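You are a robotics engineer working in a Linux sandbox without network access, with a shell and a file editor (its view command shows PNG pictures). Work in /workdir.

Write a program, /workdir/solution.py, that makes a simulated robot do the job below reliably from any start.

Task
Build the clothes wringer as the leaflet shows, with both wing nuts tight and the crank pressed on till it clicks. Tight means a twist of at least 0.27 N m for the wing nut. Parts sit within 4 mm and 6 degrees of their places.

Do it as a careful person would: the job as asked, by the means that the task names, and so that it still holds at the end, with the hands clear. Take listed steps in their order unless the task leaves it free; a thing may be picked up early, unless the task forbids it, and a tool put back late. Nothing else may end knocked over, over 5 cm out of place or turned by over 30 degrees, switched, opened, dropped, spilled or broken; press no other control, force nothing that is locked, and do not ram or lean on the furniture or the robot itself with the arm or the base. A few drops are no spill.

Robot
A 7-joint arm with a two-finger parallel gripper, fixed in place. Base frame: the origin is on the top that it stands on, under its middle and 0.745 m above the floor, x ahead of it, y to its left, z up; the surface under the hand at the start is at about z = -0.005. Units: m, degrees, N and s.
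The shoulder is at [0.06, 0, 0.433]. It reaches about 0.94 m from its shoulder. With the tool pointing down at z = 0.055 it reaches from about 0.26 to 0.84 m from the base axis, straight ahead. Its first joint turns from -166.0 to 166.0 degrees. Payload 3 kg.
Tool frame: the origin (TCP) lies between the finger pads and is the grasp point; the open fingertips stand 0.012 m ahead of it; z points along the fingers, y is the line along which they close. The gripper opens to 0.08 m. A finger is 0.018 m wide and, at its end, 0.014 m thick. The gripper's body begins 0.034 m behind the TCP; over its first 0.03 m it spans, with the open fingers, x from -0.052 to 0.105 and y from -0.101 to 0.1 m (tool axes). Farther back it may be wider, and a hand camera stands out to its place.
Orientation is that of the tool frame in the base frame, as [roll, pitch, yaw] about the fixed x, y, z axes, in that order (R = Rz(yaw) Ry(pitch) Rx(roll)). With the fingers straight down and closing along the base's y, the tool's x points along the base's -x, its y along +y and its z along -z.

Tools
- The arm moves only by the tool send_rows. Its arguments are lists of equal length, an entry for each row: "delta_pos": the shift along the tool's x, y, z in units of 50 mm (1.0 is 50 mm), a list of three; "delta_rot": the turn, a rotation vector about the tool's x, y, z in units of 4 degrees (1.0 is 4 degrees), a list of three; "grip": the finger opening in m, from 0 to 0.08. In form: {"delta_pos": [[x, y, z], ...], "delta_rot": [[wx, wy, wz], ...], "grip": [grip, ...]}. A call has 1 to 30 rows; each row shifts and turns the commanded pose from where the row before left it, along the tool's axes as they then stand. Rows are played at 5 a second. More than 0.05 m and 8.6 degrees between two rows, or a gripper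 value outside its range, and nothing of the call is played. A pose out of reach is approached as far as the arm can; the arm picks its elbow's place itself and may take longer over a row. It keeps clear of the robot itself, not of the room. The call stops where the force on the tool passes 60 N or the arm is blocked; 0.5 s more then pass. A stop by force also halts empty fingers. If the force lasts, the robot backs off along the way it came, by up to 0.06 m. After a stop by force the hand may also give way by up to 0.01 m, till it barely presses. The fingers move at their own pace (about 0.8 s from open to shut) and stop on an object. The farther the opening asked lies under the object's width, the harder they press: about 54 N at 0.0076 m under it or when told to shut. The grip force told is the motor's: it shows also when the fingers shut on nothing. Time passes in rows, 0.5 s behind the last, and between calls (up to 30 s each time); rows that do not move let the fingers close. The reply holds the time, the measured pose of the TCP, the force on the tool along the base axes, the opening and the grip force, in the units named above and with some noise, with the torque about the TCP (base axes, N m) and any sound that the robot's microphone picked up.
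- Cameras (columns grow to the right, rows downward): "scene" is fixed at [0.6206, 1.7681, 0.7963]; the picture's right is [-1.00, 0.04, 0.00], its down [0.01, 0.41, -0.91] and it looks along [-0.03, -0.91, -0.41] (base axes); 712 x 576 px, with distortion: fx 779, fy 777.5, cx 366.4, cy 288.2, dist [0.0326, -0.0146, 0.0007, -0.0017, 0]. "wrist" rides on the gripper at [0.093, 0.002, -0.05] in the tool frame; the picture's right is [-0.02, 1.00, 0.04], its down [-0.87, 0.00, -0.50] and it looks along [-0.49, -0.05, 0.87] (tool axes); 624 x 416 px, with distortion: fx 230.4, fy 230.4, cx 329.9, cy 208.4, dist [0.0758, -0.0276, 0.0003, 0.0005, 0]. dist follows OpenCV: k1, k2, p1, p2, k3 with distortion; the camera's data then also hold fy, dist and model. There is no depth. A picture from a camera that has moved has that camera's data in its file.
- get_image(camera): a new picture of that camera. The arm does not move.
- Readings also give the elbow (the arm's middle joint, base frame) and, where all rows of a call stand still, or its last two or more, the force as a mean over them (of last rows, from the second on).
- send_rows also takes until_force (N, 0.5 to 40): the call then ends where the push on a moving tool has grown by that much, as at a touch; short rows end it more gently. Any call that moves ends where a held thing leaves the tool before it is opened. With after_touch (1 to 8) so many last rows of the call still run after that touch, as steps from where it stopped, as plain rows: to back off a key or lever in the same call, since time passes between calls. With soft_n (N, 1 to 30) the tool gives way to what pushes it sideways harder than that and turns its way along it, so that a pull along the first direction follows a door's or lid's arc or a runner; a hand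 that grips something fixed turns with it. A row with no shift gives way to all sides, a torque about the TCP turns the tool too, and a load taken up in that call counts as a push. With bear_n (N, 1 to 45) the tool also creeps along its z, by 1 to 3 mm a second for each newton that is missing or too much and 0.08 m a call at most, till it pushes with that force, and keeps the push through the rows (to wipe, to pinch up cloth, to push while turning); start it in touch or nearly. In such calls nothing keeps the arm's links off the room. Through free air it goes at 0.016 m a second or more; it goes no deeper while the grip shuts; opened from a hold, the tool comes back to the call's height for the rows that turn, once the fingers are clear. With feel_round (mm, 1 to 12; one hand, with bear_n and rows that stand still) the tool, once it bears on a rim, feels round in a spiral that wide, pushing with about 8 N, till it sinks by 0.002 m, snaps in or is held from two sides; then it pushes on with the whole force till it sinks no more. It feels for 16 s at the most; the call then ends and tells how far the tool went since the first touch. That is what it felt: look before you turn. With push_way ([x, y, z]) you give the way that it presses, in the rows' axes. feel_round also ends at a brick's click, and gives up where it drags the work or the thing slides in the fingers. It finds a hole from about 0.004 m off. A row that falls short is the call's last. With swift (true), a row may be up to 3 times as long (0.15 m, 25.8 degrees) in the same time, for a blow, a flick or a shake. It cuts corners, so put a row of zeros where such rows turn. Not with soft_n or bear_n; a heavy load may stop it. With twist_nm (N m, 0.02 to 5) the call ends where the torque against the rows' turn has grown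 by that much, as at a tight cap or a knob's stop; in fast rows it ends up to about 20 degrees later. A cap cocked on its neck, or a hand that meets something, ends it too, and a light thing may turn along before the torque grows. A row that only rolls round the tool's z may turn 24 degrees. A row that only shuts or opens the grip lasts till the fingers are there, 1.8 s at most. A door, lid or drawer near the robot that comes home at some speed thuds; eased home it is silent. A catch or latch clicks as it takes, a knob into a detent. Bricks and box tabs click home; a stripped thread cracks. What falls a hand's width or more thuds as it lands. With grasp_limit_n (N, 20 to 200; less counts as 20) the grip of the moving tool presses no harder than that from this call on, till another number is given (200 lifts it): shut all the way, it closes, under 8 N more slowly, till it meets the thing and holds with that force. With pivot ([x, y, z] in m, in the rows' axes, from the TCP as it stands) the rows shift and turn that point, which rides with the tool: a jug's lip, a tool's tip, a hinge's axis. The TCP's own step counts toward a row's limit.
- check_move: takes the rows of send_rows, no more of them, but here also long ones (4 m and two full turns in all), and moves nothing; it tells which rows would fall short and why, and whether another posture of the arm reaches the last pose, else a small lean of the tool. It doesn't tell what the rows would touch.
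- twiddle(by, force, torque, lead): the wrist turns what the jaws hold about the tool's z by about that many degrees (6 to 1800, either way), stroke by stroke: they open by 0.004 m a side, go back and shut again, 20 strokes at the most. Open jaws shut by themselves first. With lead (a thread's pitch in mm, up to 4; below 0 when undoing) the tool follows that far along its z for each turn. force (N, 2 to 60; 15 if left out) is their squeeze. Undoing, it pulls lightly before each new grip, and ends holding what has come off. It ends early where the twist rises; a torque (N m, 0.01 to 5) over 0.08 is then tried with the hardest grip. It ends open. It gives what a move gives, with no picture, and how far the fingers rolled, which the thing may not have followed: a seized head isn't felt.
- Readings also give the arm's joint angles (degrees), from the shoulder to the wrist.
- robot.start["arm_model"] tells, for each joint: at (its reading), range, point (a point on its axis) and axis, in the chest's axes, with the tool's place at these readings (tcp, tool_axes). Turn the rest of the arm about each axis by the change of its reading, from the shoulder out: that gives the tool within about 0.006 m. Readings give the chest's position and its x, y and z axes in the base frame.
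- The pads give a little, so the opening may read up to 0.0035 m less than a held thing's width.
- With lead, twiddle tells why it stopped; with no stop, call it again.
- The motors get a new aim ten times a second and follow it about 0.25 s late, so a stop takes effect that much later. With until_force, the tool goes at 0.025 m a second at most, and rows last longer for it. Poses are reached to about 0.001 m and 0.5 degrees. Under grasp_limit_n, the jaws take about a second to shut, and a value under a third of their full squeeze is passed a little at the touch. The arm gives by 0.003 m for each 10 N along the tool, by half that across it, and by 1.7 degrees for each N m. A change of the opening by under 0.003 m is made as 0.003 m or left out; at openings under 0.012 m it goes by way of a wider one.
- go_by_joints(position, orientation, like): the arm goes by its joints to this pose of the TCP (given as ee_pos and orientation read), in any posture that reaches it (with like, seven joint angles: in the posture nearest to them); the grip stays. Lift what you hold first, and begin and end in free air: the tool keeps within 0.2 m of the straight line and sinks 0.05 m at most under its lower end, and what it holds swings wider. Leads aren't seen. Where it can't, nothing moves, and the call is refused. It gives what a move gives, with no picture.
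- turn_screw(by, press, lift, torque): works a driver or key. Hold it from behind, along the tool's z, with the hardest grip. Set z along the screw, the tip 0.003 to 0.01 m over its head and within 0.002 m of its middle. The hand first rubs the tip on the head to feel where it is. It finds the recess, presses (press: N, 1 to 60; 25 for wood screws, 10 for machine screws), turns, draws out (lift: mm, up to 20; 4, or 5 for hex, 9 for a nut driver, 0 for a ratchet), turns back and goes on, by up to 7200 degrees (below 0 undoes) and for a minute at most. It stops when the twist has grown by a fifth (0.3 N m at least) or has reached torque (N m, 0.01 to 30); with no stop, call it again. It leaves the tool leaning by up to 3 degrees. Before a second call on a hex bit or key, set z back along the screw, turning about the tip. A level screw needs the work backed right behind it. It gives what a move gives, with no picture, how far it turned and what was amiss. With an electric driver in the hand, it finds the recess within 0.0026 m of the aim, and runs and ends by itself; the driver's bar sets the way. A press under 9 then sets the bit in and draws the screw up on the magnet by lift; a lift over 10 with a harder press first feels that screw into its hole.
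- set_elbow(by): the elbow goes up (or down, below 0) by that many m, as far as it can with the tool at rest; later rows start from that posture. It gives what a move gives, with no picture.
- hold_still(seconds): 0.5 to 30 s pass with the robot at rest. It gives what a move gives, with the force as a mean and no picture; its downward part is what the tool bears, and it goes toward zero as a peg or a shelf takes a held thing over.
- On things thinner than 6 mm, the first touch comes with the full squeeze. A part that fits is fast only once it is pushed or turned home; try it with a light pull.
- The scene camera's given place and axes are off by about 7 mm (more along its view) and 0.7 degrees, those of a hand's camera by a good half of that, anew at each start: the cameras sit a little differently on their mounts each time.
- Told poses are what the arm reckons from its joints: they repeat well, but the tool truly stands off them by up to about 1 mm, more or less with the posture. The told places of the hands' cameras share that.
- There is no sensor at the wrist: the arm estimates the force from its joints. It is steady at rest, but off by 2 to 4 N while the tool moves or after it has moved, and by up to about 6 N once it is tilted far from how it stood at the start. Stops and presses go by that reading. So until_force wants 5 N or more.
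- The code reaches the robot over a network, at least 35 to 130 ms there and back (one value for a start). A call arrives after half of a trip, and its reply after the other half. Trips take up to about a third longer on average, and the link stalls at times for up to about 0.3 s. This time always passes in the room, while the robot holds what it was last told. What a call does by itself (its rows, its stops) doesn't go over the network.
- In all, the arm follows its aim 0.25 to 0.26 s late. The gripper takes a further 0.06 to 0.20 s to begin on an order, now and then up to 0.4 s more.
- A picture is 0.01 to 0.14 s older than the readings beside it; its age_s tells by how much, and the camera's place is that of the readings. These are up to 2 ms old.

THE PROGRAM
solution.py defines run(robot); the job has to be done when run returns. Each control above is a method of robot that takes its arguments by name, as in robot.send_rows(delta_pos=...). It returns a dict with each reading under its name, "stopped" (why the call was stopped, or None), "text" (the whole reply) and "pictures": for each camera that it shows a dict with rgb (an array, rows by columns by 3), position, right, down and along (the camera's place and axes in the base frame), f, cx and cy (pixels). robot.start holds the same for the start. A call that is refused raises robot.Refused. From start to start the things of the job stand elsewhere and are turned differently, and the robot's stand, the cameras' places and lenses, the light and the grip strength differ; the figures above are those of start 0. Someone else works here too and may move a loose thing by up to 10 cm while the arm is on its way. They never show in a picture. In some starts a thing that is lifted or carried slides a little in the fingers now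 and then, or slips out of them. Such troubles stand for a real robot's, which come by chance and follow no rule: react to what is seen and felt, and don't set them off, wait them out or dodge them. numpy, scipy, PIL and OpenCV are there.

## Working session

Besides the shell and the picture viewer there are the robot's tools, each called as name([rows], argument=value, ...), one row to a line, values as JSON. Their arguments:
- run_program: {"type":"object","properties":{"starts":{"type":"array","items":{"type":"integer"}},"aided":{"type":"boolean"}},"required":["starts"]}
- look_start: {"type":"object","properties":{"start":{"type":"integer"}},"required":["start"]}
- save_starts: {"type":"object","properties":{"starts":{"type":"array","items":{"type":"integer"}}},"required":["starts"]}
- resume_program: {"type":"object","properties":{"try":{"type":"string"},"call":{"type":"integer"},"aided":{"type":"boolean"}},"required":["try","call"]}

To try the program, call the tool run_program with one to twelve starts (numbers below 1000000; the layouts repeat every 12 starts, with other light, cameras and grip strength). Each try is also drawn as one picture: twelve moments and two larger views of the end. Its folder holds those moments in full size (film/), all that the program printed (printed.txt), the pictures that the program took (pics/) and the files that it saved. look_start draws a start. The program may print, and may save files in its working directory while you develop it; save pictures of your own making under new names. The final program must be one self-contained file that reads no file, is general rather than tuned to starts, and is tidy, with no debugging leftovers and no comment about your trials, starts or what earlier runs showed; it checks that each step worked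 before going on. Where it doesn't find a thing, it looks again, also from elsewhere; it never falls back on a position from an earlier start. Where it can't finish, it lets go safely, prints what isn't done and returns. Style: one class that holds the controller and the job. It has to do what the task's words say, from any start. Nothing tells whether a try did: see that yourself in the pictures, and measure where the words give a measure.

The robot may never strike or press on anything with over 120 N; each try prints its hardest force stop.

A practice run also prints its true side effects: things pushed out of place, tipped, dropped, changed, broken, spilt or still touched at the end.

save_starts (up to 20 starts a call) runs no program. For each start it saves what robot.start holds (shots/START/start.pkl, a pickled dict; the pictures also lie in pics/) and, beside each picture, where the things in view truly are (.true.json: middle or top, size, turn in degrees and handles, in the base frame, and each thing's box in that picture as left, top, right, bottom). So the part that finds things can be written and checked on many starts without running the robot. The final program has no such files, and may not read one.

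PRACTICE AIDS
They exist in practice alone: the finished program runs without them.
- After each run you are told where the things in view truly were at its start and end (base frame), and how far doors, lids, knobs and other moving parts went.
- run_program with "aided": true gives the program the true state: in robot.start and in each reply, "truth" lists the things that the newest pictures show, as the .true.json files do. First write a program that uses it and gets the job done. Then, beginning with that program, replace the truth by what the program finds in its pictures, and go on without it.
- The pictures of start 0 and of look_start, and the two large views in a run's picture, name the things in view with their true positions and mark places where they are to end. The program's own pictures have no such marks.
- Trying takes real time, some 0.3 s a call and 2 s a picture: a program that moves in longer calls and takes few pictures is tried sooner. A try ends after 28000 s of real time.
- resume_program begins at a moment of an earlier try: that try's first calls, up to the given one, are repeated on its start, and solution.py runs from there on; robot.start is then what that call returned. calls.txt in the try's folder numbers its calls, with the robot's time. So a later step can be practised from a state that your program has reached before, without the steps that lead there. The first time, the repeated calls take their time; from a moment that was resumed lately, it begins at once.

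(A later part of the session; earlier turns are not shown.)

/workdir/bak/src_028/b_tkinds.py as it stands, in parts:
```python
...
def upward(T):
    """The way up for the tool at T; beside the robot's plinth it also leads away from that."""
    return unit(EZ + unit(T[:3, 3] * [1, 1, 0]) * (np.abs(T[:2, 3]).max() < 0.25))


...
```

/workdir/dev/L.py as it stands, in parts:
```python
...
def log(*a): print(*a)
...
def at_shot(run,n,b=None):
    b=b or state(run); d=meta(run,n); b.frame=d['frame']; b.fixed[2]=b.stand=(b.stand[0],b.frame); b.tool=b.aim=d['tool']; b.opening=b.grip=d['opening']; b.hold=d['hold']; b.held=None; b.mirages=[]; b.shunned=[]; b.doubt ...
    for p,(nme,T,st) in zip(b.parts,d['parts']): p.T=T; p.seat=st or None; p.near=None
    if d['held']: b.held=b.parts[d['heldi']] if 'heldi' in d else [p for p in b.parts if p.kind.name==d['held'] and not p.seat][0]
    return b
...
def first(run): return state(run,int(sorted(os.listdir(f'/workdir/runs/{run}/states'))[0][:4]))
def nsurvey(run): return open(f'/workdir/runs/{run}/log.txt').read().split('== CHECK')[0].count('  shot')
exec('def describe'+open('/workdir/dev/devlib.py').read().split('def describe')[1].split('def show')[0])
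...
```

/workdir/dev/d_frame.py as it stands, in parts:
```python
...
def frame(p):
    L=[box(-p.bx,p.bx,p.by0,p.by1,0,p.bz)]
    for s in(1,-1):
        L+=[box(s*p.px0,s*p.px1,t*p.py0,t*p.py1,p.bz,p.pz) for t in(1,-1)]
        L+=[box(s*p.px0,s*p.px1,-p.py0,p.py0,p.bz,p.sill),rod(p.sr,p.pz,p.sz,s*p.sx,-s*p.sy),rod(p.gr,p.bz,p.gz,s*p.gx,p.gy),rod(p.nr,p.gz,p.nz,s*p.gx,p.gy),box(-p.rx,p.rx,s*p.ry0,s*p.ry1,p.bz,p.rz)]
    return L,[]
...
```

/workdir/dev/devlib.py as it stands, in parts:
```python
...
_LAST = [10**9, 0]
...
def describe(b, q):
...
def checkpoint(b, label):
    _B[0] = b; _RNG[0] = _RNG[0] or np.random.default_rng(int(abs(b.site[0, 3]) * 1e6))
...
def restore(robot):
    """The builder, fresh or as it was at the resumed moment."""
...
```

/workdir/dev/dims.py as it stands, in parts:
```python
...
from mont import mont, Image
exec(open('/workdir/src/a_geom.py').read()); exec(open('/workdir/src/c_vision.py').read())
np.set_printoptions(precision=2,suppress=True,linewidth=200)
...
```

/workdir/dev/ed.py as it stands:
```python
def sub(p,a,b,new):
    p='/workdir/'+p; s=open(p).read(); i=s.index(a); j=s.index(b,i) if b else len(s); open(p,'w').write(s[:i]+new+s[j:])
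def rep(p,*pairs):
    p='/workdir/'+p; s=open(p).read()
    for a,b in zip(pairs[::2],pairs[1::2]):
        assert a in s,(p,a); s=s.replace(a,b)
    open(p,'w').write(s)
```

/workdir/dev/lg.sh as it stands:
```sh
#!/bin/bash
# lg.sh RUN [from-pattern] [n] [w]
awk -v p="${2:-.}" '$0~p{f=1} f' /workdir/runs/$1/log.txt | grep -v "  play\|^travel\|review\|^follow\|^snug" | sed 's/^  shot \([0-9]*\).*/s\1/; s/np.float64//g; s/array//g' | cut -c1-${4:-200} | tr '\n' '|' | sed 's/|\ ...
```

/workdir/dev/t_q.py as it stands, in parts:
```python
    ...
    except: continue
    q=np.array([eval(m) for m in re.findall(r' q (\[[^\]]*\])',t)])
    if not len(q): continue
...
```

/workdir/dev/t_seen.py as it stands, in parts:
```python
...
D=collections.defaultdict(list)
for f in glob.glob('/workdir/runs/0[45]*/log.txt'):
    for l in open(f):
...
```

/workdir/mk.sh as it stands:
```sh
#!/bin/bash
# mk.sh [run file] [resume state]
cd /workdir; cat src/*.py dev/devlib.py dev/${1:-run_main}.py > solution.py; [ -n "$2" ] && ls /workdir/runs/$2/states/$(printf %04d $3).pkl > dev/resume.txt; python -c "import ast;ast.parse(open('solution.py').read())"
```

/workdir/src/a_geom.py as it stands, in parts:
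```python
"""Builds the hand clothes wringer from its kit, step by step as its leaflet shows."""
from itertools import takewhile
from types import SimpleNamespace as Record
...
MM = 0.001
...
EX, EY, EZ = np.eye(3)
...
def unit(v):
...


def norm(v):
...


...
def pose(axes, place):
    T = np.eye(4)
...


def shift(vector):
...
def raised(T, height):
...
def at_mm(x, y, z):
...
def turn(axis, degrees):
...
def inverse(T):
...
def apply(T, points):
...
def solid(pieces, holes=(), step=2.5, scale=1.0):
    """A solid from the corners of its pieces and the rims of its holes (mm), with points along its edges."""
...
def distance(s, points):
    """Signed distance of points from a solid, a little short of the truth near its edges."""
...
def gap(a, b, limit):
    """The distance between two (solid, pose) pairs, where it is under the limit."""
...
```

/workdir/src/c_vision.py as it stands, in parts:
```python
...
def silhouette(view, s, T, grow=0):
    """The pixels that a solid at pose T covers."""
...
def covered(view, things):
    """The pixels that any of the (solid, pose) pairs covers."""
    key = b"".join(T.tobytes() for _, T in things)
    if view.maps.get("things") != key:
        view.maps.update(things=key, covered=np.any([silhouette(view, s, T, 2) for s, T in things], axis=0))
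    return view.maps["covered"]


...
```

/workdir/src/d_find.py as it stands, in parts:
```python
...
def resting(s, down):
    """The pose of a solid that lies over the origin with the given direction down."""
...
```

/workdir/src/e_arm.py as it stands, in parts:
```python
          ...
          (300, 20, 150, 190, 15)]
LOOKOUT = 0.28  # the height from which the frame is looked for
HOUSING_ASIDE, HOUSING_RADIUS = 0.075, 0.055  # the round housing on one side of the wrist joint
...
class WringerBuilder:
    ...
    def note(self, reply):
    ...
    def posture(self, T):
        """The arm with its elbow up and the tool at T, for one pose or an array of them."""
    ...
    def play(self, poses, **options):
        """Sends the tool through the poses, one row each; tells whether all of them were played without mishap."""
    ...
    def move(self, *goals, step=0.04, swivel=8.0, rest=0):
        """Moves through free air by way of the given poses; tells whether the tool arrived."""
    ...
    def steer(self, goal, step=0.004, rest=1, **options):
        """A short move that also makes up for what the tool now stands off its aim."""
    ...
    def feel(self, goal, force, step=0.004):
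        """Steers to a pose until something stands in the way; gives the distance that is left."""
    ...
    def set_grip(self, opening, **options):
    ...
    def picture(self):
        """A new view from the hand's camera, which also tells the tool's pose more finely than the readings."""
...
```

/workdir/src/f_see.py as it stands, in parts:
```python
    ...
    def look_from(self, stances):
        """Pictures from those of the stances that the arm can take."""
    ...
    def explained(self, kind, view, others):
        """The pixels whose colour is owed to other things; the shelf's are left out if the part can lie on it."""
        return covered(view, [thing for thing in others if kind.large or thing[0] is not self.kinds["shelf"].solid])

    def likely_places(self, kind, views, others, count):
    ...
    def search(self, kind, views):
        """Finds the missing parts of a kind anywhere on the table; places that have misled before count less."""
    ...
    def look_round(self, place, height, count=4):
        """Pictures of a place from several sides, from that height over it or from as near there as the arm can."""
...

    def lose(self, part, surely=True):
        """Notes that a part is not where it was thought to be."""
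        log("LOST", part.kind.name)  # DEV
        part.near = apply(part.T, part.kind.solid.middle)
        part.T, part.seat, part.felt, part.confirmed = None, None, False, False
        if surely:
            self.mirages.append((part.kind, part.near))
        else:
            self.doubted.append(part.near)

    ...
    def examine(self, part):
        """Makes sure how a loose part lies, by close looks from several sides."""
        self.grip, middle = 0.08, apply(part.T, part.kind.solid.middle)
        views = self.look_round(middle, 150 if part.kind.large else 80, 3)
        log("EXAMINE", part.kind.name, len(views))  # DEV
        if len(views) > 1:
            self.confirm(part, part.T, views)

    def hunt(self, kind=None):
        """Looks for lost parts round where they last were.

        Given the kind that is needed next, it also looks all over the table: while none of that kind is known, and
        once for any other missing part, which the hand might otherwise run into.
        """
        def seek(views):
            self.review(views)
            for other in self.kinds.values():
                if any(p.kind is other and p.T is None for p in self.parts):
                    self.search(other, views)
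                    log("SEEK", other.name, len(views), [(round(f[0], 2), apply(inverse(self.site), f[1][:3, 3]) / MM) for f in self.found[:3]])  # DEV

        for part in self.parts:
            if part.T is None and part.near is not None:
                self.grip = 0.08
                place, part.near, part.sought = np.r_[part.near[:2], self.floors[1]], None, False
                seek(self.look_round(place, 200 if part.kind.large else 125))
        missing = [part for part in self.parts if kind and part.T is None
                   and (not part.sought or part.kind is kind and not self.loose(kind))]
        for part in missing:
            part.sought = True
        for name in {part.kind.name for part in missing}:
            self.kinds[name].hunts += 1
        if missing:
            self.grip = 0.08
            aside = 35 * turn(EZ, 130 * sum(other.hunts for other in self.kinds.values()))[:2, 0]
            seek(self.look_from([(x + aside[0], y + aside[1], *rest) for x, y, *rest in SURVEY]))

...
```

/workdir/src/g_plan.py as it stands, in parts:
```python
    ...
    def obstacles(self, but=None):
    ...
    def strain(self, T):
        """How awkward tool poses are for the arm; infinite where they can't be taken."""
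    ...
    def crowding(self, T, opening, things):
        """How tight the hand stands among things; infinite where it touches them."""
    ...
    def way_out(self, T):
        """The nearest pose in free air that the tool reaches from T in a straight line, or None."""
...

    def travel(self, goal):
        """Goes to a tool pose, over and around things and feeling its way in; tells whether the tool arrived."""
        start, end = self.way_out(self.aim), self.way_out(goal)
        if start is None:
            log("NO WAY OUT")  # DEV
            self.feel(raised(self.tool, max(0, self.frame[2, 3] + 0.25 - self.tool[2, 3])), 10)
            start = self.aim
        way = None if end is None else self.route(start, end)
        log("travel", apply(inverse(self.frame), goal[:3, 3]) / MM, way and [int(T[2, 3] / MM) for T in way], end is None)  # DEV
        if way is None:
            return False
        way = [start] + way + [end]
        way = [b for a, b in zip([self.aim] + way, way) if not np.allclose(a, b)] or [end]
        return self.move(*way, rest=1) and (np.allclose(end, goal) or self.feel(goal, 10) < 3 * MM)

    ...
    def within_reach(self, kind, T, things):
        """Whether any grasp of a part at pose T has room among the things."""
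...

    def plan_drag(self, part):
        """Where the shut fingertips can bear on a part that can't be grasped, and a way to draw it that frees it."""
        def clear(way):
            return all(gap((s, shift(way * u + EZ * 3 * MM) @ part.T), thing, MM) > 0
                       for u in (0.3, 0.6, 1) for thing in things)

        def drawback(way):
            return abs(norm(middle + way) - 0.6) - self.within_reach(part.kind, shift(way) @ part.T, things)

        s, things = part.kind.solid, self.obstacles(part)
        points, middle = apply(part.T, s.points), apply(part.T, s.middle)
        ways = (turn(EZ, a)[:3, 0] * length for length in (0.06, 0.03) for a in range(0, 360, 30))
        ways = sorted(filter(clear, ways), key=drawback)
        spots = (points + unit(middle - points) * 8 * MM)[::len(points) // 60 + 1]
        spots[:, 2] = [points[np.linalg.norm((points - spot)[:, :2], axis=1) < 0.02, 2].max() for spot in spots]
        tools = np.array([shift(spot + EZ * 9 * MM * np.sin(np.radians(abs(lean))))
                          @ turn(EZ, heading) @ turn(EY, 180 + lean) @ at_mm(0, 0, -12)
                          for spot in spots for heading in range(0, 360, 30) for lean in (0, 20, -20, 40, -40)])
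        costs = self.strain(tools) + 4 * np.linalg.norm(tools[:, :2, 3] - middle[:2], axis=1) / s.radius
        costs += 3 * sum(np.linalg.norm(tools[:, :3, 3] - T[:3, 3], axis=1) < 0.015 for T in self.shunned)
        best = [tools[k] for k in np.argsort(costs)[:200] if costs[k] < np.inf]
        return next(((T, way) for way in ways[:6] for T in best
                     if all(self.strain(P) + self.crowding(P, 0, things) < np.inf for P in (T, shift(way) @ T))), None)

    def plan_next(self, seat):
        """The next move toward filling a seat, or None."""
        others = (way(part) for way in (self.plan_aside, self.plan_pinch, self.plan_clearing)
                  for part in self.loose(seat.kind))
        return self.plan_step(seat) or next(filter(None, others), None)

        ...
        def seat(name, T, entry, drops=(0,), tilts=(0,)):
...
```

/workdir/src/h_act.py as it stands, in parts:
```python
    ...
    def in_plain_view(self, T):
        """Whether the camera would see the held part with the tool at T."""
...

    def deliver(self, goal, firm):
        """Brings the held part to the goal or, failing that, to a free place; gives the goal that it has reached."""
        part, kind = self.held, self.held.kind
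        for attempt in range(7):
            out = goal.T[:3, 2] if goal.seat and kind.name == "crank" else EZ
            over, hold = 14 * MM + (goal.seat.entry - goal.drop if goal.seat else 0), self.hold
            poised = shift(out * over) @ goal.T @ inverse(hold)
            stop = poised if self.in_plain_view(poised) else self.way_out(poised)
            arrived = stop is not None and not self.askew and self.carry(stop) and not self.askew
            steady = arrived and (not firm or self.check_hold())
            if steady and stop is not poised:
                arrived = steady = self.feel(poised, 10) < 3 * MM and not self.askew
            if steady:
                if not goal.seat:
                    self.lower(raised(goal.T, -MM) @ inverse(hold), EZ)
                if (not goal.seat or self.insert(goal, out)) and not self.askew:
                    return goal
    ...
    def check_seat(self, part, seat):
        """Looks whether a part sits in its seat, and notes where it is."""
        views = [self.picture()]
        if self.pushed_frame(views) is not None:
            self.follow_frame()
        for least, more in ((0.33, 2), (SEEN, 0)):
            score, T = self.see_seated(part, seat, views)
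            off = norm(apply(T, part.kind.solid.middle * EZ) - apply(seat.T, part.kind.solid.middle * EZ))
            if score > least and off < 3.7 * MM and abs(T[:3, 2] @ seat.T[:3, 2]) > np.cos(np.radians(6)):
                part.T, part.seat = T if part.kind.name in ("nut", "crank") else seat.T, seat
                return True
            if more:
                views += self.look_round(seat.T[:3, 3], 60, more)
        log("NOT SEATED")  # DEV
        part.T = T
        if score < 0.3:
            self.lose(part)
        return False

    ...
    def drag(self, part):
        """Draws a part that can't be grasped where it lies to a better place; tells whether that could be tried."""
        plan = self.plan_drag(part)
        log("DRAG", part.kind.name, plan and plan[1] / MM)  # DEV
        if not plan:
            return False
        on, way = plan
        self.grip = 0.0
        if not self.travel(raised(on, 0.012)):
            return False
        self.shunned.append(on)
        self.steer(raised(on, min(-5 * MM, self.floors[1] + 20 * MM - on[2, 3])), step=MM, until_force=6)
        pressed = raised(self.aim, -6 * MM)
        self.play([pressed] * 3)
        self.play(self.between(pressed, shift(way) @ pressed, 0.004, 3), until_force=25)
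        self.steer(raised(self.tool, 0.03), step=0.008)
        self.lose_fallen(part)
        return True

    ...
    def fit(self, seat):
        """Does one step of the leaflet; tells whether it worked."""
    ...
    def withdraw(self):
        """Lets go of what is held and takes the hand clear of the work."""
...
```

```bash
cd /workdir/dev && python - <<'E'
from ed import *
rep('src/f_see.py',
'''        """The pixels whose colour is owed to other things; the shelf's are left out if the part can lie on it."""
        return covered(view, [thing for thing in others if kind.large or thing[0] is not self.kinds["shelf"].solid])
''','''        """The pixels whose colour is owed to other things, but for those that a fallen part may well lie on."""
        under = [self.stand[0], self.kinds["pan"].solid] if kind.name == "shelf" else []
        under += [] if kind.large else [self.kinds["shelf"].solid]
        return covered(view, [thing for thing in others if not any(thing[0] is s for s in under)])
''',
'''                seek(self.look_round(place, 200 if part.kind.large else 125))
''','''                at_frame = distance(self.stand[0], apply(inverse(self.frame), place[None]))[0] < 0.03
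                seek(self.look_round(place, 200 if part.kind.large else 125) + self.look_from(FRONT * bool(at_frame)))
''')
rep('src/c_vision.py','''covered=np.any([silhouette(view, s, T, 2) for s, T in things], axis=0))''','''covered=np.any([silhouette(view, s, T, 2) for s, T in things], axis=0))''')
rep('src/e_arm.py','''LOOKOUT = 0.28''','''FRONT = [(50, -120, 130, 320, 0), (-50, -120, 130, 220, 0)]  # and for looking into the frame
LOOKOUT = 0.28''')
sub('src/g_plan.py','    def plan_drag','    def plan_next','''    def plan_drag(self, part):
        """Where the shut fingertips can bear on a part that can't be grasped, and a way to draw it that frees it."""
        def clear(way):
            return all(gap((s, shift(way * u + EZ * 3 * MM) @ part.T), thing, MM) > gap((s, part.T), thing, MM) - 2 * MM
                       for u in (0.3, 0.6, 1) for thing in things)

        def drawback(way):
            off_frame = min(norm(middle + way - self.frame[:3, 3]), 0.25)
            return abs(norm(middle + way) - 0.6) - off_frame - self.within_reach(part.kind, shift(way) @ part.T, things)

        def possible(T):
            return self.strain(T) < np.inf and self.crowding(T, 0, things) < np.inf

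        s, things = part.kind.solid, self.obstacles(part)
        points, middle = apply(part.T, s.points), apply(part.T, s.middle)
        headings = [pose(self.frame[:3, :3], 0) @ turn(EZ, a) for a in range(0, 360, 30)]
        ways = sorted(filter(clear, (T[:3, 0] * length for length in (0.06, 0.03) for T in headings)), key=drawback)
        tops = [p for p in points if p[2] > points[np.linalg.norm((points - p)[:, :2], axis=1) < 0.02, 2].max() - 4 * MM]
        tops = np.array(tops)
        spots = [tops[np.linalg.norm(tops - p, axis=1) < 0.018].mean(0) for p in tops[::len(tops) // 40 + 1]]
        tools = np.array([shift(spot) @ T @ turn(EY, 180 + lean) @ at_mm(8.7 * np.sign(lean), 0, -12)
                          for spot in spots for T in headings for lean in (0, 20, -20, 40, -40, 62, -62)])
        costs = self.strain(tools) + 4 * np.linalg.norm(tools[:, :2, 3] - middle[:2], axis=1) / s.radius
        costs += 3 * sum(np.linalg.norm(tools[:, :3, 3] - T[:3, 3], axis=1) < 0.015 for T in self.shunned)
        best = list(islice(filter(possible, tools[np.argsort(costs)]), 100))
        return next(((T, way) for way in ways[:6] for T in best
                     if all(possible(shift(way * u) @ T) for u in (1, 0.3, 0.6))), None)

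''')
rep('src/a_geom.py','import takewhile','import islice, takewhile')
rep('src/h_act.py','''        """Looks whether a part sits in its seat, and notes where it is."""
        views = [self.picture()]
''','''        """Looks whether a part sits in its seat, and notes where it is. The shelf's lines are easily mimicked."""
        views, margin = [self.picture()], 0.2 * (part.kind.name == "shelf")
''','if score > least and off','if score > least + margin and off','''        if score < 0.3:
            self.lose(part)''','''        if score < 0.3 + margin:
            self.lose(part)''',
''' < 3.7 * MM and abs(T[:3, 2] @ seat.T[:3, 2]) > np.cos(np.radians(6)):''',''' < 3.7 * MM and abs(T[:3, 2] @ seat.T[:3, 2]) > np.cos(np.radians(6)):''')
E
grep -n "def solid" -A42 ../src/a_geom.py; grep -n "def gap" -A22 ../src/a_geom.py;  grep -n "def silhouette" -A14 ../src/c_vision.py
```

```text
125:def solid(pieces, holes=(), step=2.5, scale=1.0):
126-    """A solid from the corners of its pieces and the rims of its holes (mm), with points along its edges."""
127-    planes, edges, count = [], [], 0
128-    for corners in pieces:
129-        hull = ConvexHull(corners)
130-        faces = hull.equations
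131-        planes.append(faces[np.unique(faces.round(4) + 0.0, axis=0, return_index=True)[1]])
132-        for f, (triangle, beside) in enumerate(zip(hull.simplices + count, hull.neighbors)):
133-            for k, g in enumerate(beside):
134-                if f < g and faces[f, :3] @ faces[g, :3] < 0.9999:
135-                    edges.append((triangle[k - 1], triangle[k - 2], faces[f, :3], faces[g, :3], False))
136-        count += len(corners)
137-    for rim, normal in holes:
138-        edges += [(count + k, count + (k + 1) % len(rim), normal, normal, True) for k in range(len(rim))]
139-        count += len(rim)
140-    corners = np.vstack(list(pieces) + [rim for rim, _ in holes])
141-    first, second, left, right, drawn = (np.array(column) for column in zip(*edges))
142-    counts = np.maximum(1, np.round(np.linalg.norm(corners[second] - corners[first], axis=1) / step)).astype(int)
143-    edge = np.repeat(np.arange(len(edges)), counts)
144-    share = np.concatenate([(np.arange(n) + 0.5) / n for n in counts])[:, None]
145-    size = scale * MM
146-    a, b = corners[first[edge]] * size, corners[second[edge]] * size
147-    points, along, left, right = a + (b - a) * share, unit(b - a), left[edge], right[edge]
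148-    s = Record(planes=np.vstack(planes) * [1, 1, 1, size], corners=np.vstack(pieces) * size,
149-               pieces=[p * size for p in pieces], starts=np.cumsum([0] + [len(p) for p in planes[:-1]]))
150-    s.middle, s.half = (s.corners.min(0) + s.corners.max(0)) / 2, np.ptp(s.corners, axis=0) / 2
151-    s.radius, s.pattern = np.linalg.norm(s.corners - s.middle, axis=1).max(), None
152-    filled = sum(distance(s, points + 0.2 * MM * (np.cos(t) * left + np.sin(t) * np.cross(along, left))) < 0
153-                 for t in (np.arange(16) + 0.5) * np.pi / 8)
154-    smooth = (np.sum(left * right, 1) > 0.85) & ~drawn[edge]
155-    keep = drawn[edge] | np.where(smooth, filled <= 8, (filled != 8) & (filled < 15))
156-    s.points, s.along, s.left, s.right, s.smooth = (v[keep] for v in (points, along, left, right, smooth))
157-    s.src = (first[edge][keep], second[edge][keep], share[keep])  # DEV
158-    return s
159-
160-
161-def distance(s, points):
162-    """Signed distance of points from a solid, a little short of the truth near its edges."""
163-    heights = s.planes[:, :3] @ points.T + s.planes[:, 3:]
164-    return np.min([h.max(0) for h in np.split(heights, s.starts[1:])], axis=0)
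165-
166-
167-def gap(a, b, limit):
167:def gap(a, b, limit):
168-    """The distance between two (solid, pose) pairs, where it is under the limit."""
169-    least = limit
170-    for (s, S), (t, T) in ((a, b), (b, a)):
171-        relative = inverse(S) @ T
172-        if np.any(np.abs(apply(relative, t.middle) - s.middle) > s.half + t.radius + limit):
173-            return limit
174-        points = apply(relative, t.points)
175-        points = points[np.all(np.abs(points - s.middle) < s.half + limit, axis=1)]
176-        if len(points):
177-            least = min(least, distance(s, points).min())
178-    return least
179-
180-
181-def hidden(s, points, eye, slack=0.3 * MM):
182-    """Which of the points the solid hides from the eye (all in the solid's axes)."""
183-    planes = s.planes.astype(np.float32)
184-    near = planes[:, :3] @ points.T.astype(np.float32) + (planes[:, 3:] + np.float32(slack))
185-    far = (planes[:, :3] @ eye + planes[:, 3] + slack).astype(np.float32)[:, None]
186-    crossing = near / (near - far + np.float32(1e-12))
187-    enter = np.where(near > 0, np.where(far > 0, 2, crossing), 0)
188-    leave = np.where((far > 0) & (near <= 0), crossing, 1)
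189-    cuts = s.starts[1:]
186:def silhouette(view, s, T, grow=0):
187-    """The pixels that a solid at pose T covers."""
188-    mask = np.zeros(view.free.shape, np.uint8)
189-    for piece in s.pieces:
190-        corners = apply(T, piece)
191-        if np.all((corners - view.T[:3, 3]) @ view.T[:3, 2] > 5 * MM):
192-            rim = cv2.convexHull(np.round(project(view, corners) * 8).astype(np.int32))
193-            cv2.fillConvexPoly(mask, rim, 1, shift=3)
194-            if grow:
195-                cv2.polylines(mask, [rim], True, 1, 2 * grow, shift=3)
196-    return mask > 0
197-
198-
199-def blind_spot(view, s, T):
200-    """The pixels that a solid covers which reaches back past the camera."""
```

```bash
cd /workdir/dev && python - <<'E'
from ed import *
rep('src/g_plan.py','''        tops = [p for p in points if p[2] > points[np.linalg.norm((points - p)[:, :2], axis=1) < 0.02, 2].max() - 4 * MM]
        tops = np.array(tops)
        spots = [tops[np.linalg.norm(tops - p, axis=1) < 0.018].mean(0) for p in tops[::len(tops) // 40 + 1]]
''','''        highest = np.where(cdist(points[:, :2], points[:, :2]) < 0.02, points[:, 2], -np.inf).max(1)
        tops = points[points[:, 2] > highest - 4 * MM]
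        spots = np.array([tops[near].mean(0) for near in cdist(tops[::len(tops) // 40 + 1], tops) < 0.018])
        spots += np.clip((tops.mean(0) - spots) * [1, 1, 0], -5 * MM, 5 * MM)
''')
import re,glob,numpy as np
for d in sorted(glob.glob('/workdir/runs/0[45]*')):
    try: t=open(d+'/log.txt').read()
    except: continue
    q=np.array([eval(m) for m in re.findall(r' q (\[[^\]]*\])',t)]).reshape(-1,7).astype(int)
    k=np.where((q[:,1]<0)&(np.abs(q[:,2])>85))[0]
    if len(k): print(d[-12:],len(k),[q[i,:3].tolist() for i in range(k[0]-1,min(len(q),k[0]+5))])
E
cat > t_sh2.py <<'E'
from L import *
for run,ids in (('056_start323',[128,129,130,131]),('056_start325',[144,145,146,147,149]),('043_start52',[8,9,10,11])):
    b=at_shot(run,ids[-1]); V=views(b,run,ids); k=b.kinds['shelf']; k.rests=k.falls
    p=[p for p in b.parts if p.kind is k][0]; p.T=None
    b.search(k,V); F=inverse(b.frame)
    print(run,[(round(m,2),apply(F@T,k.solid.middle)/MM,T[2,:3]) for m,T in b.found],p.T is not None)
    T0=p.T
    if T0 is None: continue
    for name,T in (('as seen',T0),('upright back',b.spot(0,-31.5,10.2)@resting(k.solid,EY)),('lean back',b.spot(0,-33,10.2)@resting(k.solid,unit([0,-1,-.5])))):
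      p.T=T
      for n in range(4):
        t=time.process_time(); pl=b.plan_next(b.steps[14])
        if pl: print('   ',describe(b,pl)); break
        d=b.plan_drag(p)
        print('  ',name,n,d and (apply(F,d[0][:3,3])/MM,(F@d[0])[:3,0],(F@d[0])[:3,2],d[1]@b.frame[:3,:3]/MM,b.way_out(raised(d[0],.012)) is not None),round(time.process_time()-t,1))
        if not d: break
        p.T=shift(d[1])@p.T
E
python t_sh2.py
```

```text
051_start303 1 [[109, 14, -87], [107, -1, -89], [85, 51, -30], [95, 57, -41], [101, 62, -48], [76, 44, -18]]
056_start330 140 [[4, 17, 53], [-124, -64, 138], [-122, -61, 141], [-123, -62, 143], [-124, -63, 143], [-124, -65, 144]]
056_start323 [(np.float64(0.56), array([ -2.61, -12.52,  28.88]), array([ 0.  , -0.94,  0.35])), (np.float64(0.46), array([ 110.22, -240.55,   17.41]), array([ 0.01, -0.76,  0.65]))] True
   as seen 0 None 3.2
   upright back 0 (array([-26.6 , -38.89,  57.3 ]), array([0.  , 0.47, 0.88]), array([ 0.  ,  0.88, -0.47]), array([60.,  0.,  0.]), False) 4.0
   upright back 1 (array([129.16, -36.39,  57.08]), array([0.  , 0.47, 0.88]), array([ 0.  ,  0.88, -0.47]), array([60.,  0.,  0.]), True) 3.9
    moves 2 cost 25.9 at [120.   -35.28  27.03] up [-0. -1.  0.] l0 h180 > l28 h180 drop 0 w8 G[ 57.32 -14.87   4.15] 
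   lean back 0 None 3.1
056_start325 [(np.float64(0.56), array([ -2.91, -22.47,  17.43]), array([ 0.08, -1.  ,  0.05])), (np.float64(0.5), array([  96.3 , -280.8 ,    0.83]), array([-0.  , -0.67,  0.74])), (np.float64(0.48), array([-151.3 , -280.85,    0.65]), array([ 0.01, -0.65,  0.76]))] True
    moves 1 cost 11.0 at [175.99 -95.26   8.94] up [-0.  1. -0.] l20 h337 > l20 h259 drop 0 w16 G[35.85  7.52 45.71] 
    moves 1 cost 11.0 at [175.99 -95.26   8.94] up [-0.  1. -0.] l20 h337 > l20 h259 drop 0 w16 G[35.85  7.52 45.71] 
    moves 1 cost 11.0 at [175.99 -95.26   8.94] up [-0.  1. -0.] l20 h337 > l20 h259 drop 0 w16 G[35.85  7.52 45.71] 
043_start52 [(np.float64(0.76), array([  1.52, -37.38,  30.66]), array([ 0.  , -0.98,  0.21])), (np.float64(0.34), array([  71.98, -260.71,    2.88]), array([-0.  , -0.79,  0.61])), (np.float64(0.32), array([-164.03, -257.07,    7.2 ]), array([-0.05, -0.77,  0.64]))] True
   as seen 0 (array([-22.93, -47.44,  61.21]), array([0.  , 0.47, 0.88]), array([ 0.  ,  0.88, -0.47]), array([60., -0., -0.]), False) 3.7
    moves 2 cost 26.3 at [ 61.26 -41.64  29.76] up [ 0.   -0.98  0.21] l20 h358 > l32 h4 drop 0 w9 G[ 82.21 -15.28   4.37] 
   upright back 0 (array([ 22.33, -40.14,  59.59]), array([0.  , 0.47, 0.88]), array([ 0.  ,  0.88, -0.47]), array([-60.,   0.,   0.]), False) 4.3
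   upright back 1 (array([-132.29,  -37.53,   60.83]), array([-0.38, -0.66, -0.64]), array([ 0.32,  0.56, -0.77]), array([-60.,   0.,   0.]), True) 4.0
    moves 2 cost 25.4 at [-117.72  -39.71   28.44] up [-0. -1. -0.] l16 h360 > l32 h356 drop 0 w9 G[-61.42 -15.28   4.37] 
   lean back 0 None 3.3
```

```bash
cd /workdir/dev && python - <<'E'
from ed import *
rep('src/g_plan.py','''        start, end = self.way_out(self.aim), self.way_out(goal)
        if start is None:
            log("NO WAY OUT")  # DEV
            self.feel(raised(self.tool, max(0, self.frame[2, 3] + 0.25 - self.tool[2, 3])), 10)
            start = self.aim
''','''        if self.joints[1] < 0 and abs(self.joints[2]) > 90:
            self.unfold()
        start, end = self.get_free(), self.way_out(goal)
''','''    def travel(self, goal):''','''    def get_free(self):
        """The nearest pose in free air; where no straight line leads to one, the tool first feels its way upward."""
        for _ in np.arange(self.tool[2, 3], self.frame[2, 3] + 0.25, 0.03):
            if (free := self.way_out(self.aim)) is not None:
                return free
            log("NO WAY OUT")  # DEV
            self.feel(raised(self.tool, 0.03), 10)
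        return self.aim

    def unfold(self):
        """Swings the shoulder back, high over the work, once the elbow has gone over it: it would run into its stops."""
        free = self.get_free()
        self.move(free, raised(free, 0.4 - free[2, 3]), rest=1)
        roll = self.posture(self.tool).roll + self.roll_middle
        like = [float(a) for a in (np.degrees(np.arctan2(self.tool[1, 3], self.tool[0, 3])), 10, 0, 120, 0, 50, roll)]
        with suppress(self.robot.Refused):
            self.note(self.robot.go_by_joints(position=self.reply["ee_pos"], orientation=self.reply["orientation"],
                                              like=like))
        log("UNFOLD", like, self.joints, self.reply["text"][:300])  # DEV
        self.aim = self.tool

    def travel(self, goal):''')
rep('src/a_geom.py','from itertools','from contextlib import suppress\nfrom itertools')
rep('src/h_act.py','''        self.grip = 0.0
        if not self.travel(raised(on, 0.012)):''','''        self.set_grip(0)
        if not self.travel(raised(on, 0.012)):''')
E
sed -i 's/p.T=None$/p.T=None; b.grip=b.opening=0/' t_sh2.py; python t_sh2.py | cut -c1-200; head -14 ../src/a_geom.py; cd ..; ./mk.sh run_main 056_start323 617
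```

```text
056_start323 [(np.float64(0.56), array([ -2.61, -12.52,  28.88]), array([ 0.  , -0.94,  0.35])), (np.float64(0.46), array([ 110.22, -240.55,   17.41]), array([ 0.01, -0.76,  0.65]))] True
   as seen 0 None 3.1
   upright back 0 (array([-26.6 , -38.89,  57.3 ]), array([0.  , 0.47, 0.88]), array([ 0.  ,  0.88, -0.47]), array([60.,  0.,  0.]), True) 3.9
   upright back 1 (array([129.16, -36.39,  57.08]), array([0.  , 0.47, 0.88]), array([ 0.  ,  0.88, -0.47]), array([60.,  0.,  0.]), True) 3.8
    moves 2 cost 25.9 at [120.   -35.28  27.03] up [-0. -1.  0.] l0 h180 > l28 h180 drop 0 w8 G[ 57.32 -14.87   4.15] 
   lean back 0 None 3.1
056_start325 [(np.float64(0.56), array([ -2.91, -22.47,  17.43]), array([ 0.08, -1.  ,  0.05])), (np.float64(0.5), array([  96.3 , -280.8 ,    0.83]), array([-0.  , -0.67,  0.74])), (np.float64(0.48),
    moves 1 cost 11.0 at [175.99 -95.26   8.94] up [-0.  1. -0.] l20 h337 > l20 h259 drop 0 w16 G[35.85  7.52 45.71] 
    moves 1 cost 11.0 at [175.99 -95.26   8.94] up [-0.  1. -0.] l20 h337 > l20 h259 drop 0 w16 G[35.85  7.52 45.71] 
    moves 1 cost 11.0 at [175.99 -95.26   8.94] up [-0.  1. -0.] l20 h337 > l20 h259 drop 0 w16 G[35.85  7.52 45.71] 
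043_start52 [(np.float64(0.76), array([  1.52, -37.38,  30.66]), array([ 0.  , -0.98,  0.21])), (np.float64(0.34), array([  71.98, -260.71,    2.88]), array([-0.  , -0.79,  0.61])), (np.float64(0.32),
   as seen 0 (array([-22.93, -47.44,  61.21]), array([0.  , 0.47, 0.88]), array([ 0.  ,  0.88, -0.47]), array([60., -0., -0.]), True) 3.7
    moves 2 cost 26.3 at [ 61.26 -41.64  29.76] up [ 0.   -0.98  0.21] l20 h358 > l32 h4 drop 0 w9 G[ 82.21 -15.28   4.37] 
   upright back 0 (array([ 22.33, -40.14,  59.59]), array([0.  , 0.47, 0.88]), array([ 0.  ,  0.88, -0.47]), array([-60.,   0.,   0.]), True) 4.4
   upright back 1 (array([-132.29,  -37.53,   60.83]), array([-0.38, -0.66, -0.64]), array([ 0.32,  0.56, -0.77]), array([-60.,   0.,   0.]), True) 4.2
    moves 2 cost 25.4 at [-117.72  -39.71   28.44] up [-0. -1. -0.] l16 h360 > l32 h356 drop 0 w9 G[-61.42 -15.28   4.37] 
   lean back 0 None 3.7
"""Builds the hand clothes wringer from its kit, step by step as its leaflet shows."""
from contextlib import suppress
from itertools import islice, takewhile
from types import SimpleNamespace as Record

import cv2
import numpy as np
from scipy import ndimage
from scipy.sparse import csr_matrix
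from scipy.sparse.csgraph import dijkstra
from scipy.spatial import ConvexHull
from scipy.spatial.distance import cdist
from scipy.spatial.transform import Rotation
```

```bash
cd /workdir/dev && python - <<'E'
from ed import *
sub('src/g_plan.py','        for _ in np.arange(self.tool[2, 3], self.frame','    def unfold','''        heights = np.arange(self.tool[2, 3] + 0.03, self.frame[2, 3] + 0.27, 0.03).tolist()
        while (free := self.way_out(self.aim)) is None and heights:
            log("NO WAY OUT")  # DEV
            if self.feel(raised(self.tool, heights.pop(0) - self.tool[2, 3]), 10) > 0.01:
                break
        return self.aim if free is None else free

''')
E
cd ..; ./mk.sh run_main 056_start323 617
```

```text
(no output)
```

resume_program(try="056_start323", call=617, aided=true)

```text
start 323: the program ran to its end; ended at 1548 s after 171 calls; force stops 0; side effects: none; picture: runs/057_start323/film.png
truly, at the start (base frame, m): drip pan middle [0.691, 0.351, 0.017], turned -18.0 degrees; drive roller middle [0.796, 0.12, 0.029], turned -35.0 degrees; top roller middle [0.728, 0.155, 0.029], turned -35.0 degrees; top bar middle [0.886, 0.004, 0.022], turned -133.0 degrees; feed shelf middle [0.504, 0.447, 0.019], turned -40.0 degrees; bearing fork middle [0.322, 0.477, 0.037], turned 162.0 degrees; pressure block middle [0.201, 0.31, 0.013], turned -91.0 degrees; coil spring middle [0.223, 0.502, 0.008], turned 10.0 degrees; cloth guide middle [0.337, 0.313, 0.018], turned 137.0 degrees; steel washer middle [0.285, 0.513, 0.016], turned 156.0 degrees; bearing fork middle [0.358, 0.402, 0.037], turned -73.0 degrees; pressure block middle [0.45, 0.576, 0.01], turned -88.0 degrees; coil spring middle [0.187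, 0.523, 0.008], turned -81.0 degrees; cloth guide middle [0.388, 0.449, 0.018], turned 70.0 degrees; steel washer middle [0.324, 0.577, 0.016], turned 151.0 degrees; wringer crank middle [0.554, 0.484, 0.014], turned -23.0 degrees
truly, at the end (base frame, m): drip pan middle [0.538, 0.217, 0.028], turned 145.0 degrees; drive roller middle [0.529, 0.224, 0.065], turned 55.0 degrees; top roller middle [0.536, 0.219, 0.102], turned -125.0 degrees; top bar middle [0.536, 0.219, 0.159], turned 145.0 degrees; feed shelf middle [0.536, 0.215, 0.025], turned -35.0 degrees; bearing fork middle [0.453, 0.277, 0.078], turned -35.0 degrees; pressure block middle [0.62, 0.161, 0.12], turned 145.0 degrees; coil spring middle [0.62, 0.16, 0.134], turned -60.0 degrees; cloth guide middle [0.337, 0.313, 0.018], turned 136.0 degrees; steel washer middle [0.608, 0.144, 0.157], turned -120.0 degrees; bearing fork middle [0.62, 0.161, 0.078], turned -35.0 degrees; pressure block middle [0.453, 0.277, 0.12], turned 145.0 degrees; coil spring middle [0.453, 0.276, 0.134], turned -26.0 degrees; cloth guide middle [0.388, 0.449, 0.018], turned 70.0 degrees; steel washer middle [0.465, 0.294, 0.157], turned -124.0 degrees; wringer crank middle [0.555, 0.484, 0.013], turned -21.0 degrees
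FAILED 14 shelf
```

```bash
cd /workdir; grep -A7 "took shelf" runs/057_start323/log.txt | head -8 | cut -c1-250; bash dev/lg.sh 057_start323 "CHECK 14 " 14 200
```

```text
took shelf width 34.9 33.3 [0.7 0.  0.2] 47.1
  play 6  at [ 157.3 -170.7   45.7] err [ 0.2  0.2 -0.3] 0.24 [-0.6, -0.9, -2.8] open 0.0333 q [29.0, 59.0, 19.0, 88.0, -23.0, 52.0, -80.0] 
travel [  0.7 -58.5 116.7] [110, 157] False
  play 10  at [  0.5 -80.8 149.8] err [ 0.2 -0.2 -0.1] 0.24 [2.2, -0.6, -2.4] open 0.0333 q [20.0, 50.0, 16.0, 85.0, -25.0, 81.0, -100.0] 
  play 13 {'until_force': 10} at [  0.4 -73.2 137.5] err [ 8.8 11.8 20.6] 0.51 [1.6, -0.5, -0.5] open 0.0 q [20.0, 50.0, 16.0, 86.0, -25.0, 79.0, -99.0] stopped in row 5: the held thing left the tool; the commanded pose is now the measured one
DROPPED shelf 0.0 0.0333
travel [  0.4 -73.4 199.6] [161, 206] False
  play 20  at [  0.3 -73.5 199.5] err [ 0.2  0.  -0.1] 0.25 [1.6, -1.1, -0.2] open 0.08 q [-11.0, 34.0, 40.0, 117.0, -33.0, 41.0, -185.0] 
== CHECK 14 call 617 real 1641 cpu 2 sim 1185.8
plan shelf moves 1 cost 12.9 at [ 156.4 -167.7    7.5] up [-0. -0.  1.] l14 h355 > l34 h360 drop 21 w35 G[ 0.  -2.3 13.4] |s1|s2
inspect shelf 0.97 (0.75, 0.97, 0.1) moved [-0.3  0.5 -0.2] 0.2 TRUE[ 0.7  0.4 -0.5] tilt 0
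took shelf width 34.9 33.3 [0.7 0.  0.2] 47.1
DROPPED shelf 0.0 0.0333|s3|s4|s5|s6|s7|s8
SEEK shelf 6 [((0.32), ([ 225.1, -227.1,    3.1]))]|s9
seen shelf 1 [0.23, 0.27, 0.27] [ 0.1  0.1 -0.4] 0.4 merit 0.18 seat TRUE[  2.4 -55.5  50.1] tilt 0|s10|s11
seen shelf 3 [0.28, 0.29, 0.29] [-0.2  1.8 -2.8] 2.1 merit 0.19 seat TRUE[  2.4 -55.5  50.1] tilt 0
NOT SEATED
LOST shelf|s12|s13|s14|s15|s16|s17
SEEK shelf 6 [((0.42), ([  94.4, -217.4,   32.4])), ((0.42), ([  92.3, -217.8,   32.1]))]|s18|s19|s20|s21|s22|s23|s24|s25|s26|s27|s28|s29|s30
SEEK shelf 13 [((0.57), ([-492.9, -279.3,    2.4])), ((0.46), ([-588.9,  -87.3,   -0.4])), ((0.42), ([398.6, -81.9,  16.6]))]|s31|s32|s33
EXAMINE shelf 3
inspect shelf 0.49 (0.42, 0.37, 0.14) moved [-3.2  2.4  0. ] 7.8 TRUE[-485.8 -280.   -12.8] tilt 0
```

```bash
cd /workdir/dev && python - <<'E'
from ed import *
rep('src/h_act.py','''            stop = poised if self.in_plain_view(poised) else self.way_out(poised)
''','''            stop = self.checkpoint(poised) if goal.seat else poised if self.in_plain_view(poised) else self.way_out(poised)
''')
rep('src/h_act.py','''            stop = self.checkpoint(poised) if goal.seat else poised if self.in_plain_view(poised) else self.way_out(poised)
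''','''            stop = self.last_stop(goal, poised)
''','''    def deliver(self, goal, firm):''','''    def last_stop(self, goal, poised):
        """Where the hold is checked before a part goes down. The shelf comes in low from the front, since the gap
        behind its pins would swallow it."""
        if goal.seat and self.held.kind.name == "shelf":
            return shift(-0.05 * self.frame[:3, 1]) @ poised
        return poised if self.in_plain_view(poised) else self.way_out(poised)

    def deliver(self, goal, firm):''')
E
cat > run_gap.py <<'E'
def run(robot):
    b, label = restore(robot)
    drops = eval(open('/workdir/dev/gap.txt').read())
    real = b.insert
    def insert(goal, out):
        if not drops: return real(goal, out)
        dy, dz, dx = drops.pop(0)
        b.steer(shift(b.frame[:3, :3] @ np.array([dx, dy, dz]) * MM) @ b.tool)
        b.robot.send_rows(delta_pos=[[0, 0, 0]] * 4, delta_rot=[[0, 0, 0]] * 4, grip=[0.05, 0.05, 0, 0])
        log('INJECT'); b.play([b.aim]); return False
    try:
        seat = b.steps[14]; checkpoint(b, 14); _LAST[1] = 260; b.insert = insert
        seat.done = b.fit(seat); print('done', seat.done)
        b.withdraw()
    except Exception:
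        log(traceback.format_exc()); print(traceback.format_exc()[-500:])
E
echo '[(9,0,0)]' > gap.txt; cd ..; ./mk.sh run_gap 056_start323 617
```

```text
(no output)
```

resume_program(try="056_start323", call=617, aided=true)

```text
start 323: the program ran to its end; ended at 1655 s after 222 calls; force stops 0; side effects: none; picture: runs/058_start323/film.png
truly, at the start (base frame, m): drip pan middle [0.691, 0.351, 0.017], turned -18.0 degrees; drive roller middle [0.796, 0.12, 0.029], turned -35.0 degrees; top roller middle [0.728, 0.155, 0.029], turned -35.0 degrees; top bar middle [0.886, 0.004, 0.022], turned -133.0 degrees; feed shelf middle [0.504, 0.447, 0.019], turned -40.0 degrees; bearing fork middle [0.322, 0.477, 0.037], turned 162.0 degrees; pressure block middle [0.201, 0.31, 0.013], turned -91.0 degrees; coil spring middle [0.223, 0.502, 0.008], turned 10.0 degrees; cloth guide middle [0.337, 0.313, 0.018], turned 137.0 degrees; steel washer middle [0.285, 0.513, 0.016], turned 156.0 degrees; bearing fork middle [0.358, 0.402, 0.037], turned -73.0 degrees; pressure block middle [0.45, 0.576, 0.01], turned -88.0 degrees; coil spring middle [0.187, 0.523, 0.008], turned -81.0 degrees; cloth guide middle [0.388, 0.449, 0.018], turned 70.0 degrees; steel washer middle [0.324, 0.577, 0.016], turned 151.0 degrees; wringer crank middle [0.554, 0.484, 0.014], turned -23.0 degrees
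truly, at the end (base frame, m): drip pan middle [0.539, 0.219, 0.028], turned 145.0 degrees; drive roller middle [0.53, 0.224, 0.065], turned 55.0 degrees; top roller middle [0.536, 0.219, 0.102], turned -125.0 degrees; top bar middle [0.536, 0.219, 0.159], turned 145.0 degrees; feed shelf middle [0.549, 0.237, 0.043], turned -37.0 degrees; bearing fork middle [0.454, 0.277, 0.078], turned -35.0 degrees; pressure block middle [0.621, 0.161, 0.12], turned 145.0 degrees; coil spring middle [0.621, 0.161, 0.134], turned -60.0 degrees; cloth guide middle [0.423, 0.359, 0.018], turned 120.0 degrees; steel washer middle [0.608, 0.144, 0.157], turned -120.0 degrees; bearing fork middle [0.62, 0.161, 0.078], turned -35.0 degrees; pressure block middle [0.454, 0.278, 0.12], turned 145.0 degrees; coil spring middle [0.454, 0.278, 0.134], turned -26.0 degrees; cloth guide middle [0.388, 0.449, 0.018], turned 70.0 degrees; steel washer middle [0.465, 0.294, 0.157], turned -124.0 degrees; wringer crank middle [0.555, 0.484, 0.013], turned -21.0 degrees
done False
```

```bash
cd /workdir; grep -A7 "took shelf" runs/058_start323/log.txt | head -8 | cut -c1-250; bash dev/lg.sh 058_start323 "CHECK 14 " 44 200
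```

```text
took shelf width 34.9 33.3 [-0.2 -0.   0. ] 47.1
  play 6  at [ 156.8 -170.2   46.2] err [-0.2 -0.1  0.1] 0.12 [-1.2, -0.6, -3.2] open 0.0333 q [29.0, 59.0, 19.0, 88.0, -23.0, 52.0, -81.0] 
travel [  -0.2 -108.4  116.6] [110, 123] False
  play 10  at [  -0.5 -108.4  116.9] err [ 0.2 -0.3  0.3] 0.26 [2.0, -0.5, -2.6] open 0.0333 q [23.0, 59.0, 15.0, 73.0, -24.0, 84.0, -100.0] 
  shot 3 call 629 real 20 cpu 2 sim 1203.8
hold shelf 0.4 [-0.1 -0.1  0.1] [ 0.2  0.  -0.2] [0.58, 0.58] TRUE[ 1.1 -0.5  0.3] tilt 20 TRUE[ 1.1 -0.5  0.2] tilt 20
  play 16 {'until_force': 10} at [  0.2 -58.6 116.3] err [-0.1  0.1  0. ] 0.29 [1.2, 1.9, -1.7] open 0.0333 q [19.0, 50.0, 16.0, 89.0, -25.0, 76.0, -99.0] 
  play 6  at [  0.  -50.3 116.5] err [0.4 0.6 0.2] 0.29 [4.3, 2.7, -0.5] open 0.0333 q [18.0, 49.0, 16.0, 92.0, -25.0, 75.0, -99.0] 
== CHECK 14 call 617 real 1 cpu 1 sim 1185.8
plan shelf moves 1 cost 12.9 at [ 156.4 -167.7    7.5] up [-0. -0.  1.] l14 h355 > l34 h360 drop 21 w35 G[ 0.  -2.3 13.4] |s1|s2
inspect shelf 0.98 (0.76, 0.97, 0.09) moved [-0.2  0.6 -0.1] 0.2 TRUE[ 0.6  0.3 -0.5] tilt 0
took shelf width 34.9 33.3 [-0.2 -0.   0. ] 47.1|s3
hold shelf 0.4 [-0.1 -0.1  0.1] [ 0.2  0.  -0.2] [0.58, 0.58] TRUE[ 1.1 -0.5  0.3] tilt 20 TRUE[ 1.1 -0.5  0.2] tilt 20
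INJECT
DROPPED shelf 0.0 0.0333|s4|s5|s6|s7|s8|s9
SEEK shelf 6 [((0.84), ([ -0.2, -21.4,  32.2])), ((0.42), ([  90.6, -217.6,   32.3])), ((0.4), ([  44.9, -218.7,   31.3]))]|s10|s11|s12
EXAMINE shelf 3
inspect shelf 0.0 (0.0, 0.0, 0.0) moved [0. 0. 0.] 0.0 TRUE[0.3 0.4 0.5] tilt 3
wider 0.17
LOST shelf
NO PLAN shelf|s13|s14|s15|s16|s17|s18
SEEK shelf 6 [((0.61), ([ -0.4, -21.1,  32. ])), ((0.37), ([  84.1, -184.6,   19. ])), ((0.31), ([ 184.4, -181.1,   22.4]))]|s19|s20|s21
EXAMINE shelf 3
inspect shelf 0.0 (0.0, 0.0, 0.0) moved [0. 0. 0.] 0.0 TRUE[0.1 0.6 0.3] tilt 3
wider 0.1
LOST shelf
NO PLAN shelf|s22|s23|s24|s25|s26|s27
SEEK shelf 6 [((0.47), ([ -0.6, -21.3,  32.5])), ((0.36), ([  91. , -183.1,   20.6])), ((0.34), ([ 182. , -170.9,   34.2]))]|s28|s29|s30|s31|s32|s33|s34|s35|s36|s37|s38|s39|s40
SEEK shelf 13 [((0.58), ([-490. , -274.9,    7. ])), ((0.47), ([-588.2,  -86.8,    0.6])), ((0.42), ([ 315.6, -230.1,    6.2]))]|s41|s42|s43
EXAMINE shelf 3
inspect shelf 0.49 (0.44, 0.38, 0.15) moved [0. 0. 0.] 0.0 TRUE[-489.5 -250.2  -25.9] tilt 3
NO PLAN shelf
DRAG shelf None
LOST shelf|s44|s45|s46|s47
SEEK shelf 4 [((0.51), ([  0.6, -21. ,  31.3])), ((0.32), ([-133.7,  -22.7,   29.1]))]|s48|s49|s50
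EXAMINE shelf 3
inspect shelf 0.0 (0.0, 0.0, 0.0) moved [0. 0. 0.] 0.0 TRUE[ 1.2  0.6 -0.4] tilt 3
wider 0.5
LOST shelf
NO PLAN shelf|s51|s52|s53|s54|s55|s56
SEEK shelf 6 [((0.51), ([-287.8,   19.3,   30.2])), ((0.48), ([-341.4,   33.5,   20.7])), ((0.37), ([  89. , -183.2,   20.4]))]
plan shelf moves 2 cost 23.0 at [-287.8   19.3   30.2] up [-0.2 -1.  -0. ] l3 h165 > l29 h178 drop 0 w8 G[ -0.6 -14.8   4.2] |s57|s58
inspect shelf 0.01 (0.01, 0.02, 0.05) moved [ 0.6  0.1 -6. ] 11.1 TRUE[-286.5   44.6  -11.6] tilt 3
LOST shelf|s59|s60|s61|s62
SEEK shelf 4 [((0.51), ([-602.9,  -39.5,    7.3])), ((0.42), ([ 18.3, -52.2,  20.3])), ((0.23), ([  5.9, -21.6,  29.1]))]|s63|s64|s65
EXAMINE shelf 3
inspect shelf 0.35 (0.27, 0.74, 0.4) moved [0. 0. 0.] 0.0 TRUE[-598.9  -17.8  -26.1] tilt 3
LOST shelf
NO PLAN shelf|s66|s67|s68|s69
SEEK shelf 4 [((0.44), ([-569.7,  -33.1,    9.1])), ((0.31), ([-422.7, -245.6,   27. ]))]|s70|s71|s72|s73|s74|s75|s76|s77|s78|s79|s80|s81
SEEK shelf 12 [((0.46), ([284.7,  88.2,  17.7])), ((0.43), ([254.9,  89.5,  17.5])), ((0.42), ([-376.9,  -36.7,   16.4]))]
plan shelf moves 2 cost 24.3 at [284.7  88.2  17.7] up [-0.  -1.   0.1] l7 h0 > l28 h360 drop 0 w8 G[  0.  -14.9   4.2] |s82|s83
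```

```bash
cd /workdir/dev && python - <<'E'
from ed import *
rep('src/f_see.py','''                at_frame = distance(self.stand[0], apply(inverse(self.frame), place[None]))[0] < 0.03
                seek(self.look_round(place, 200 if part.kind.large else 125) + self.look_from(FRONT * bool(at_frame)))
''','''                seek(self.look_round(place, 200 if part.kind.large else 125) + self.look_into_frame(place))
''','''        views = self.look_round(middle, 150 if part.kind.large else 80, 3)
''','''        views = self.look_round(middle, 150 if part.kind.large else 80, 3) + self.look_into_frame(middle)
''','''    def lose(self, part, surely=True):''','''    def look_into_frame(self, place):
        """Pictures from the front, if a place lies over the frame's foot."""
        x, y, _ = apply(inverse(self.frame), place)
        return self.look_from(FRONT) if abs(x) < 0.12 and -0.09 < y < 0.02 else []

    def lose(self, part, surely=True):''')
E
echo '[(2,22,0)]' > gap.txt; cd ..; ./mk.sh run_gap 056_start323 617
```

```text
(no output)
```

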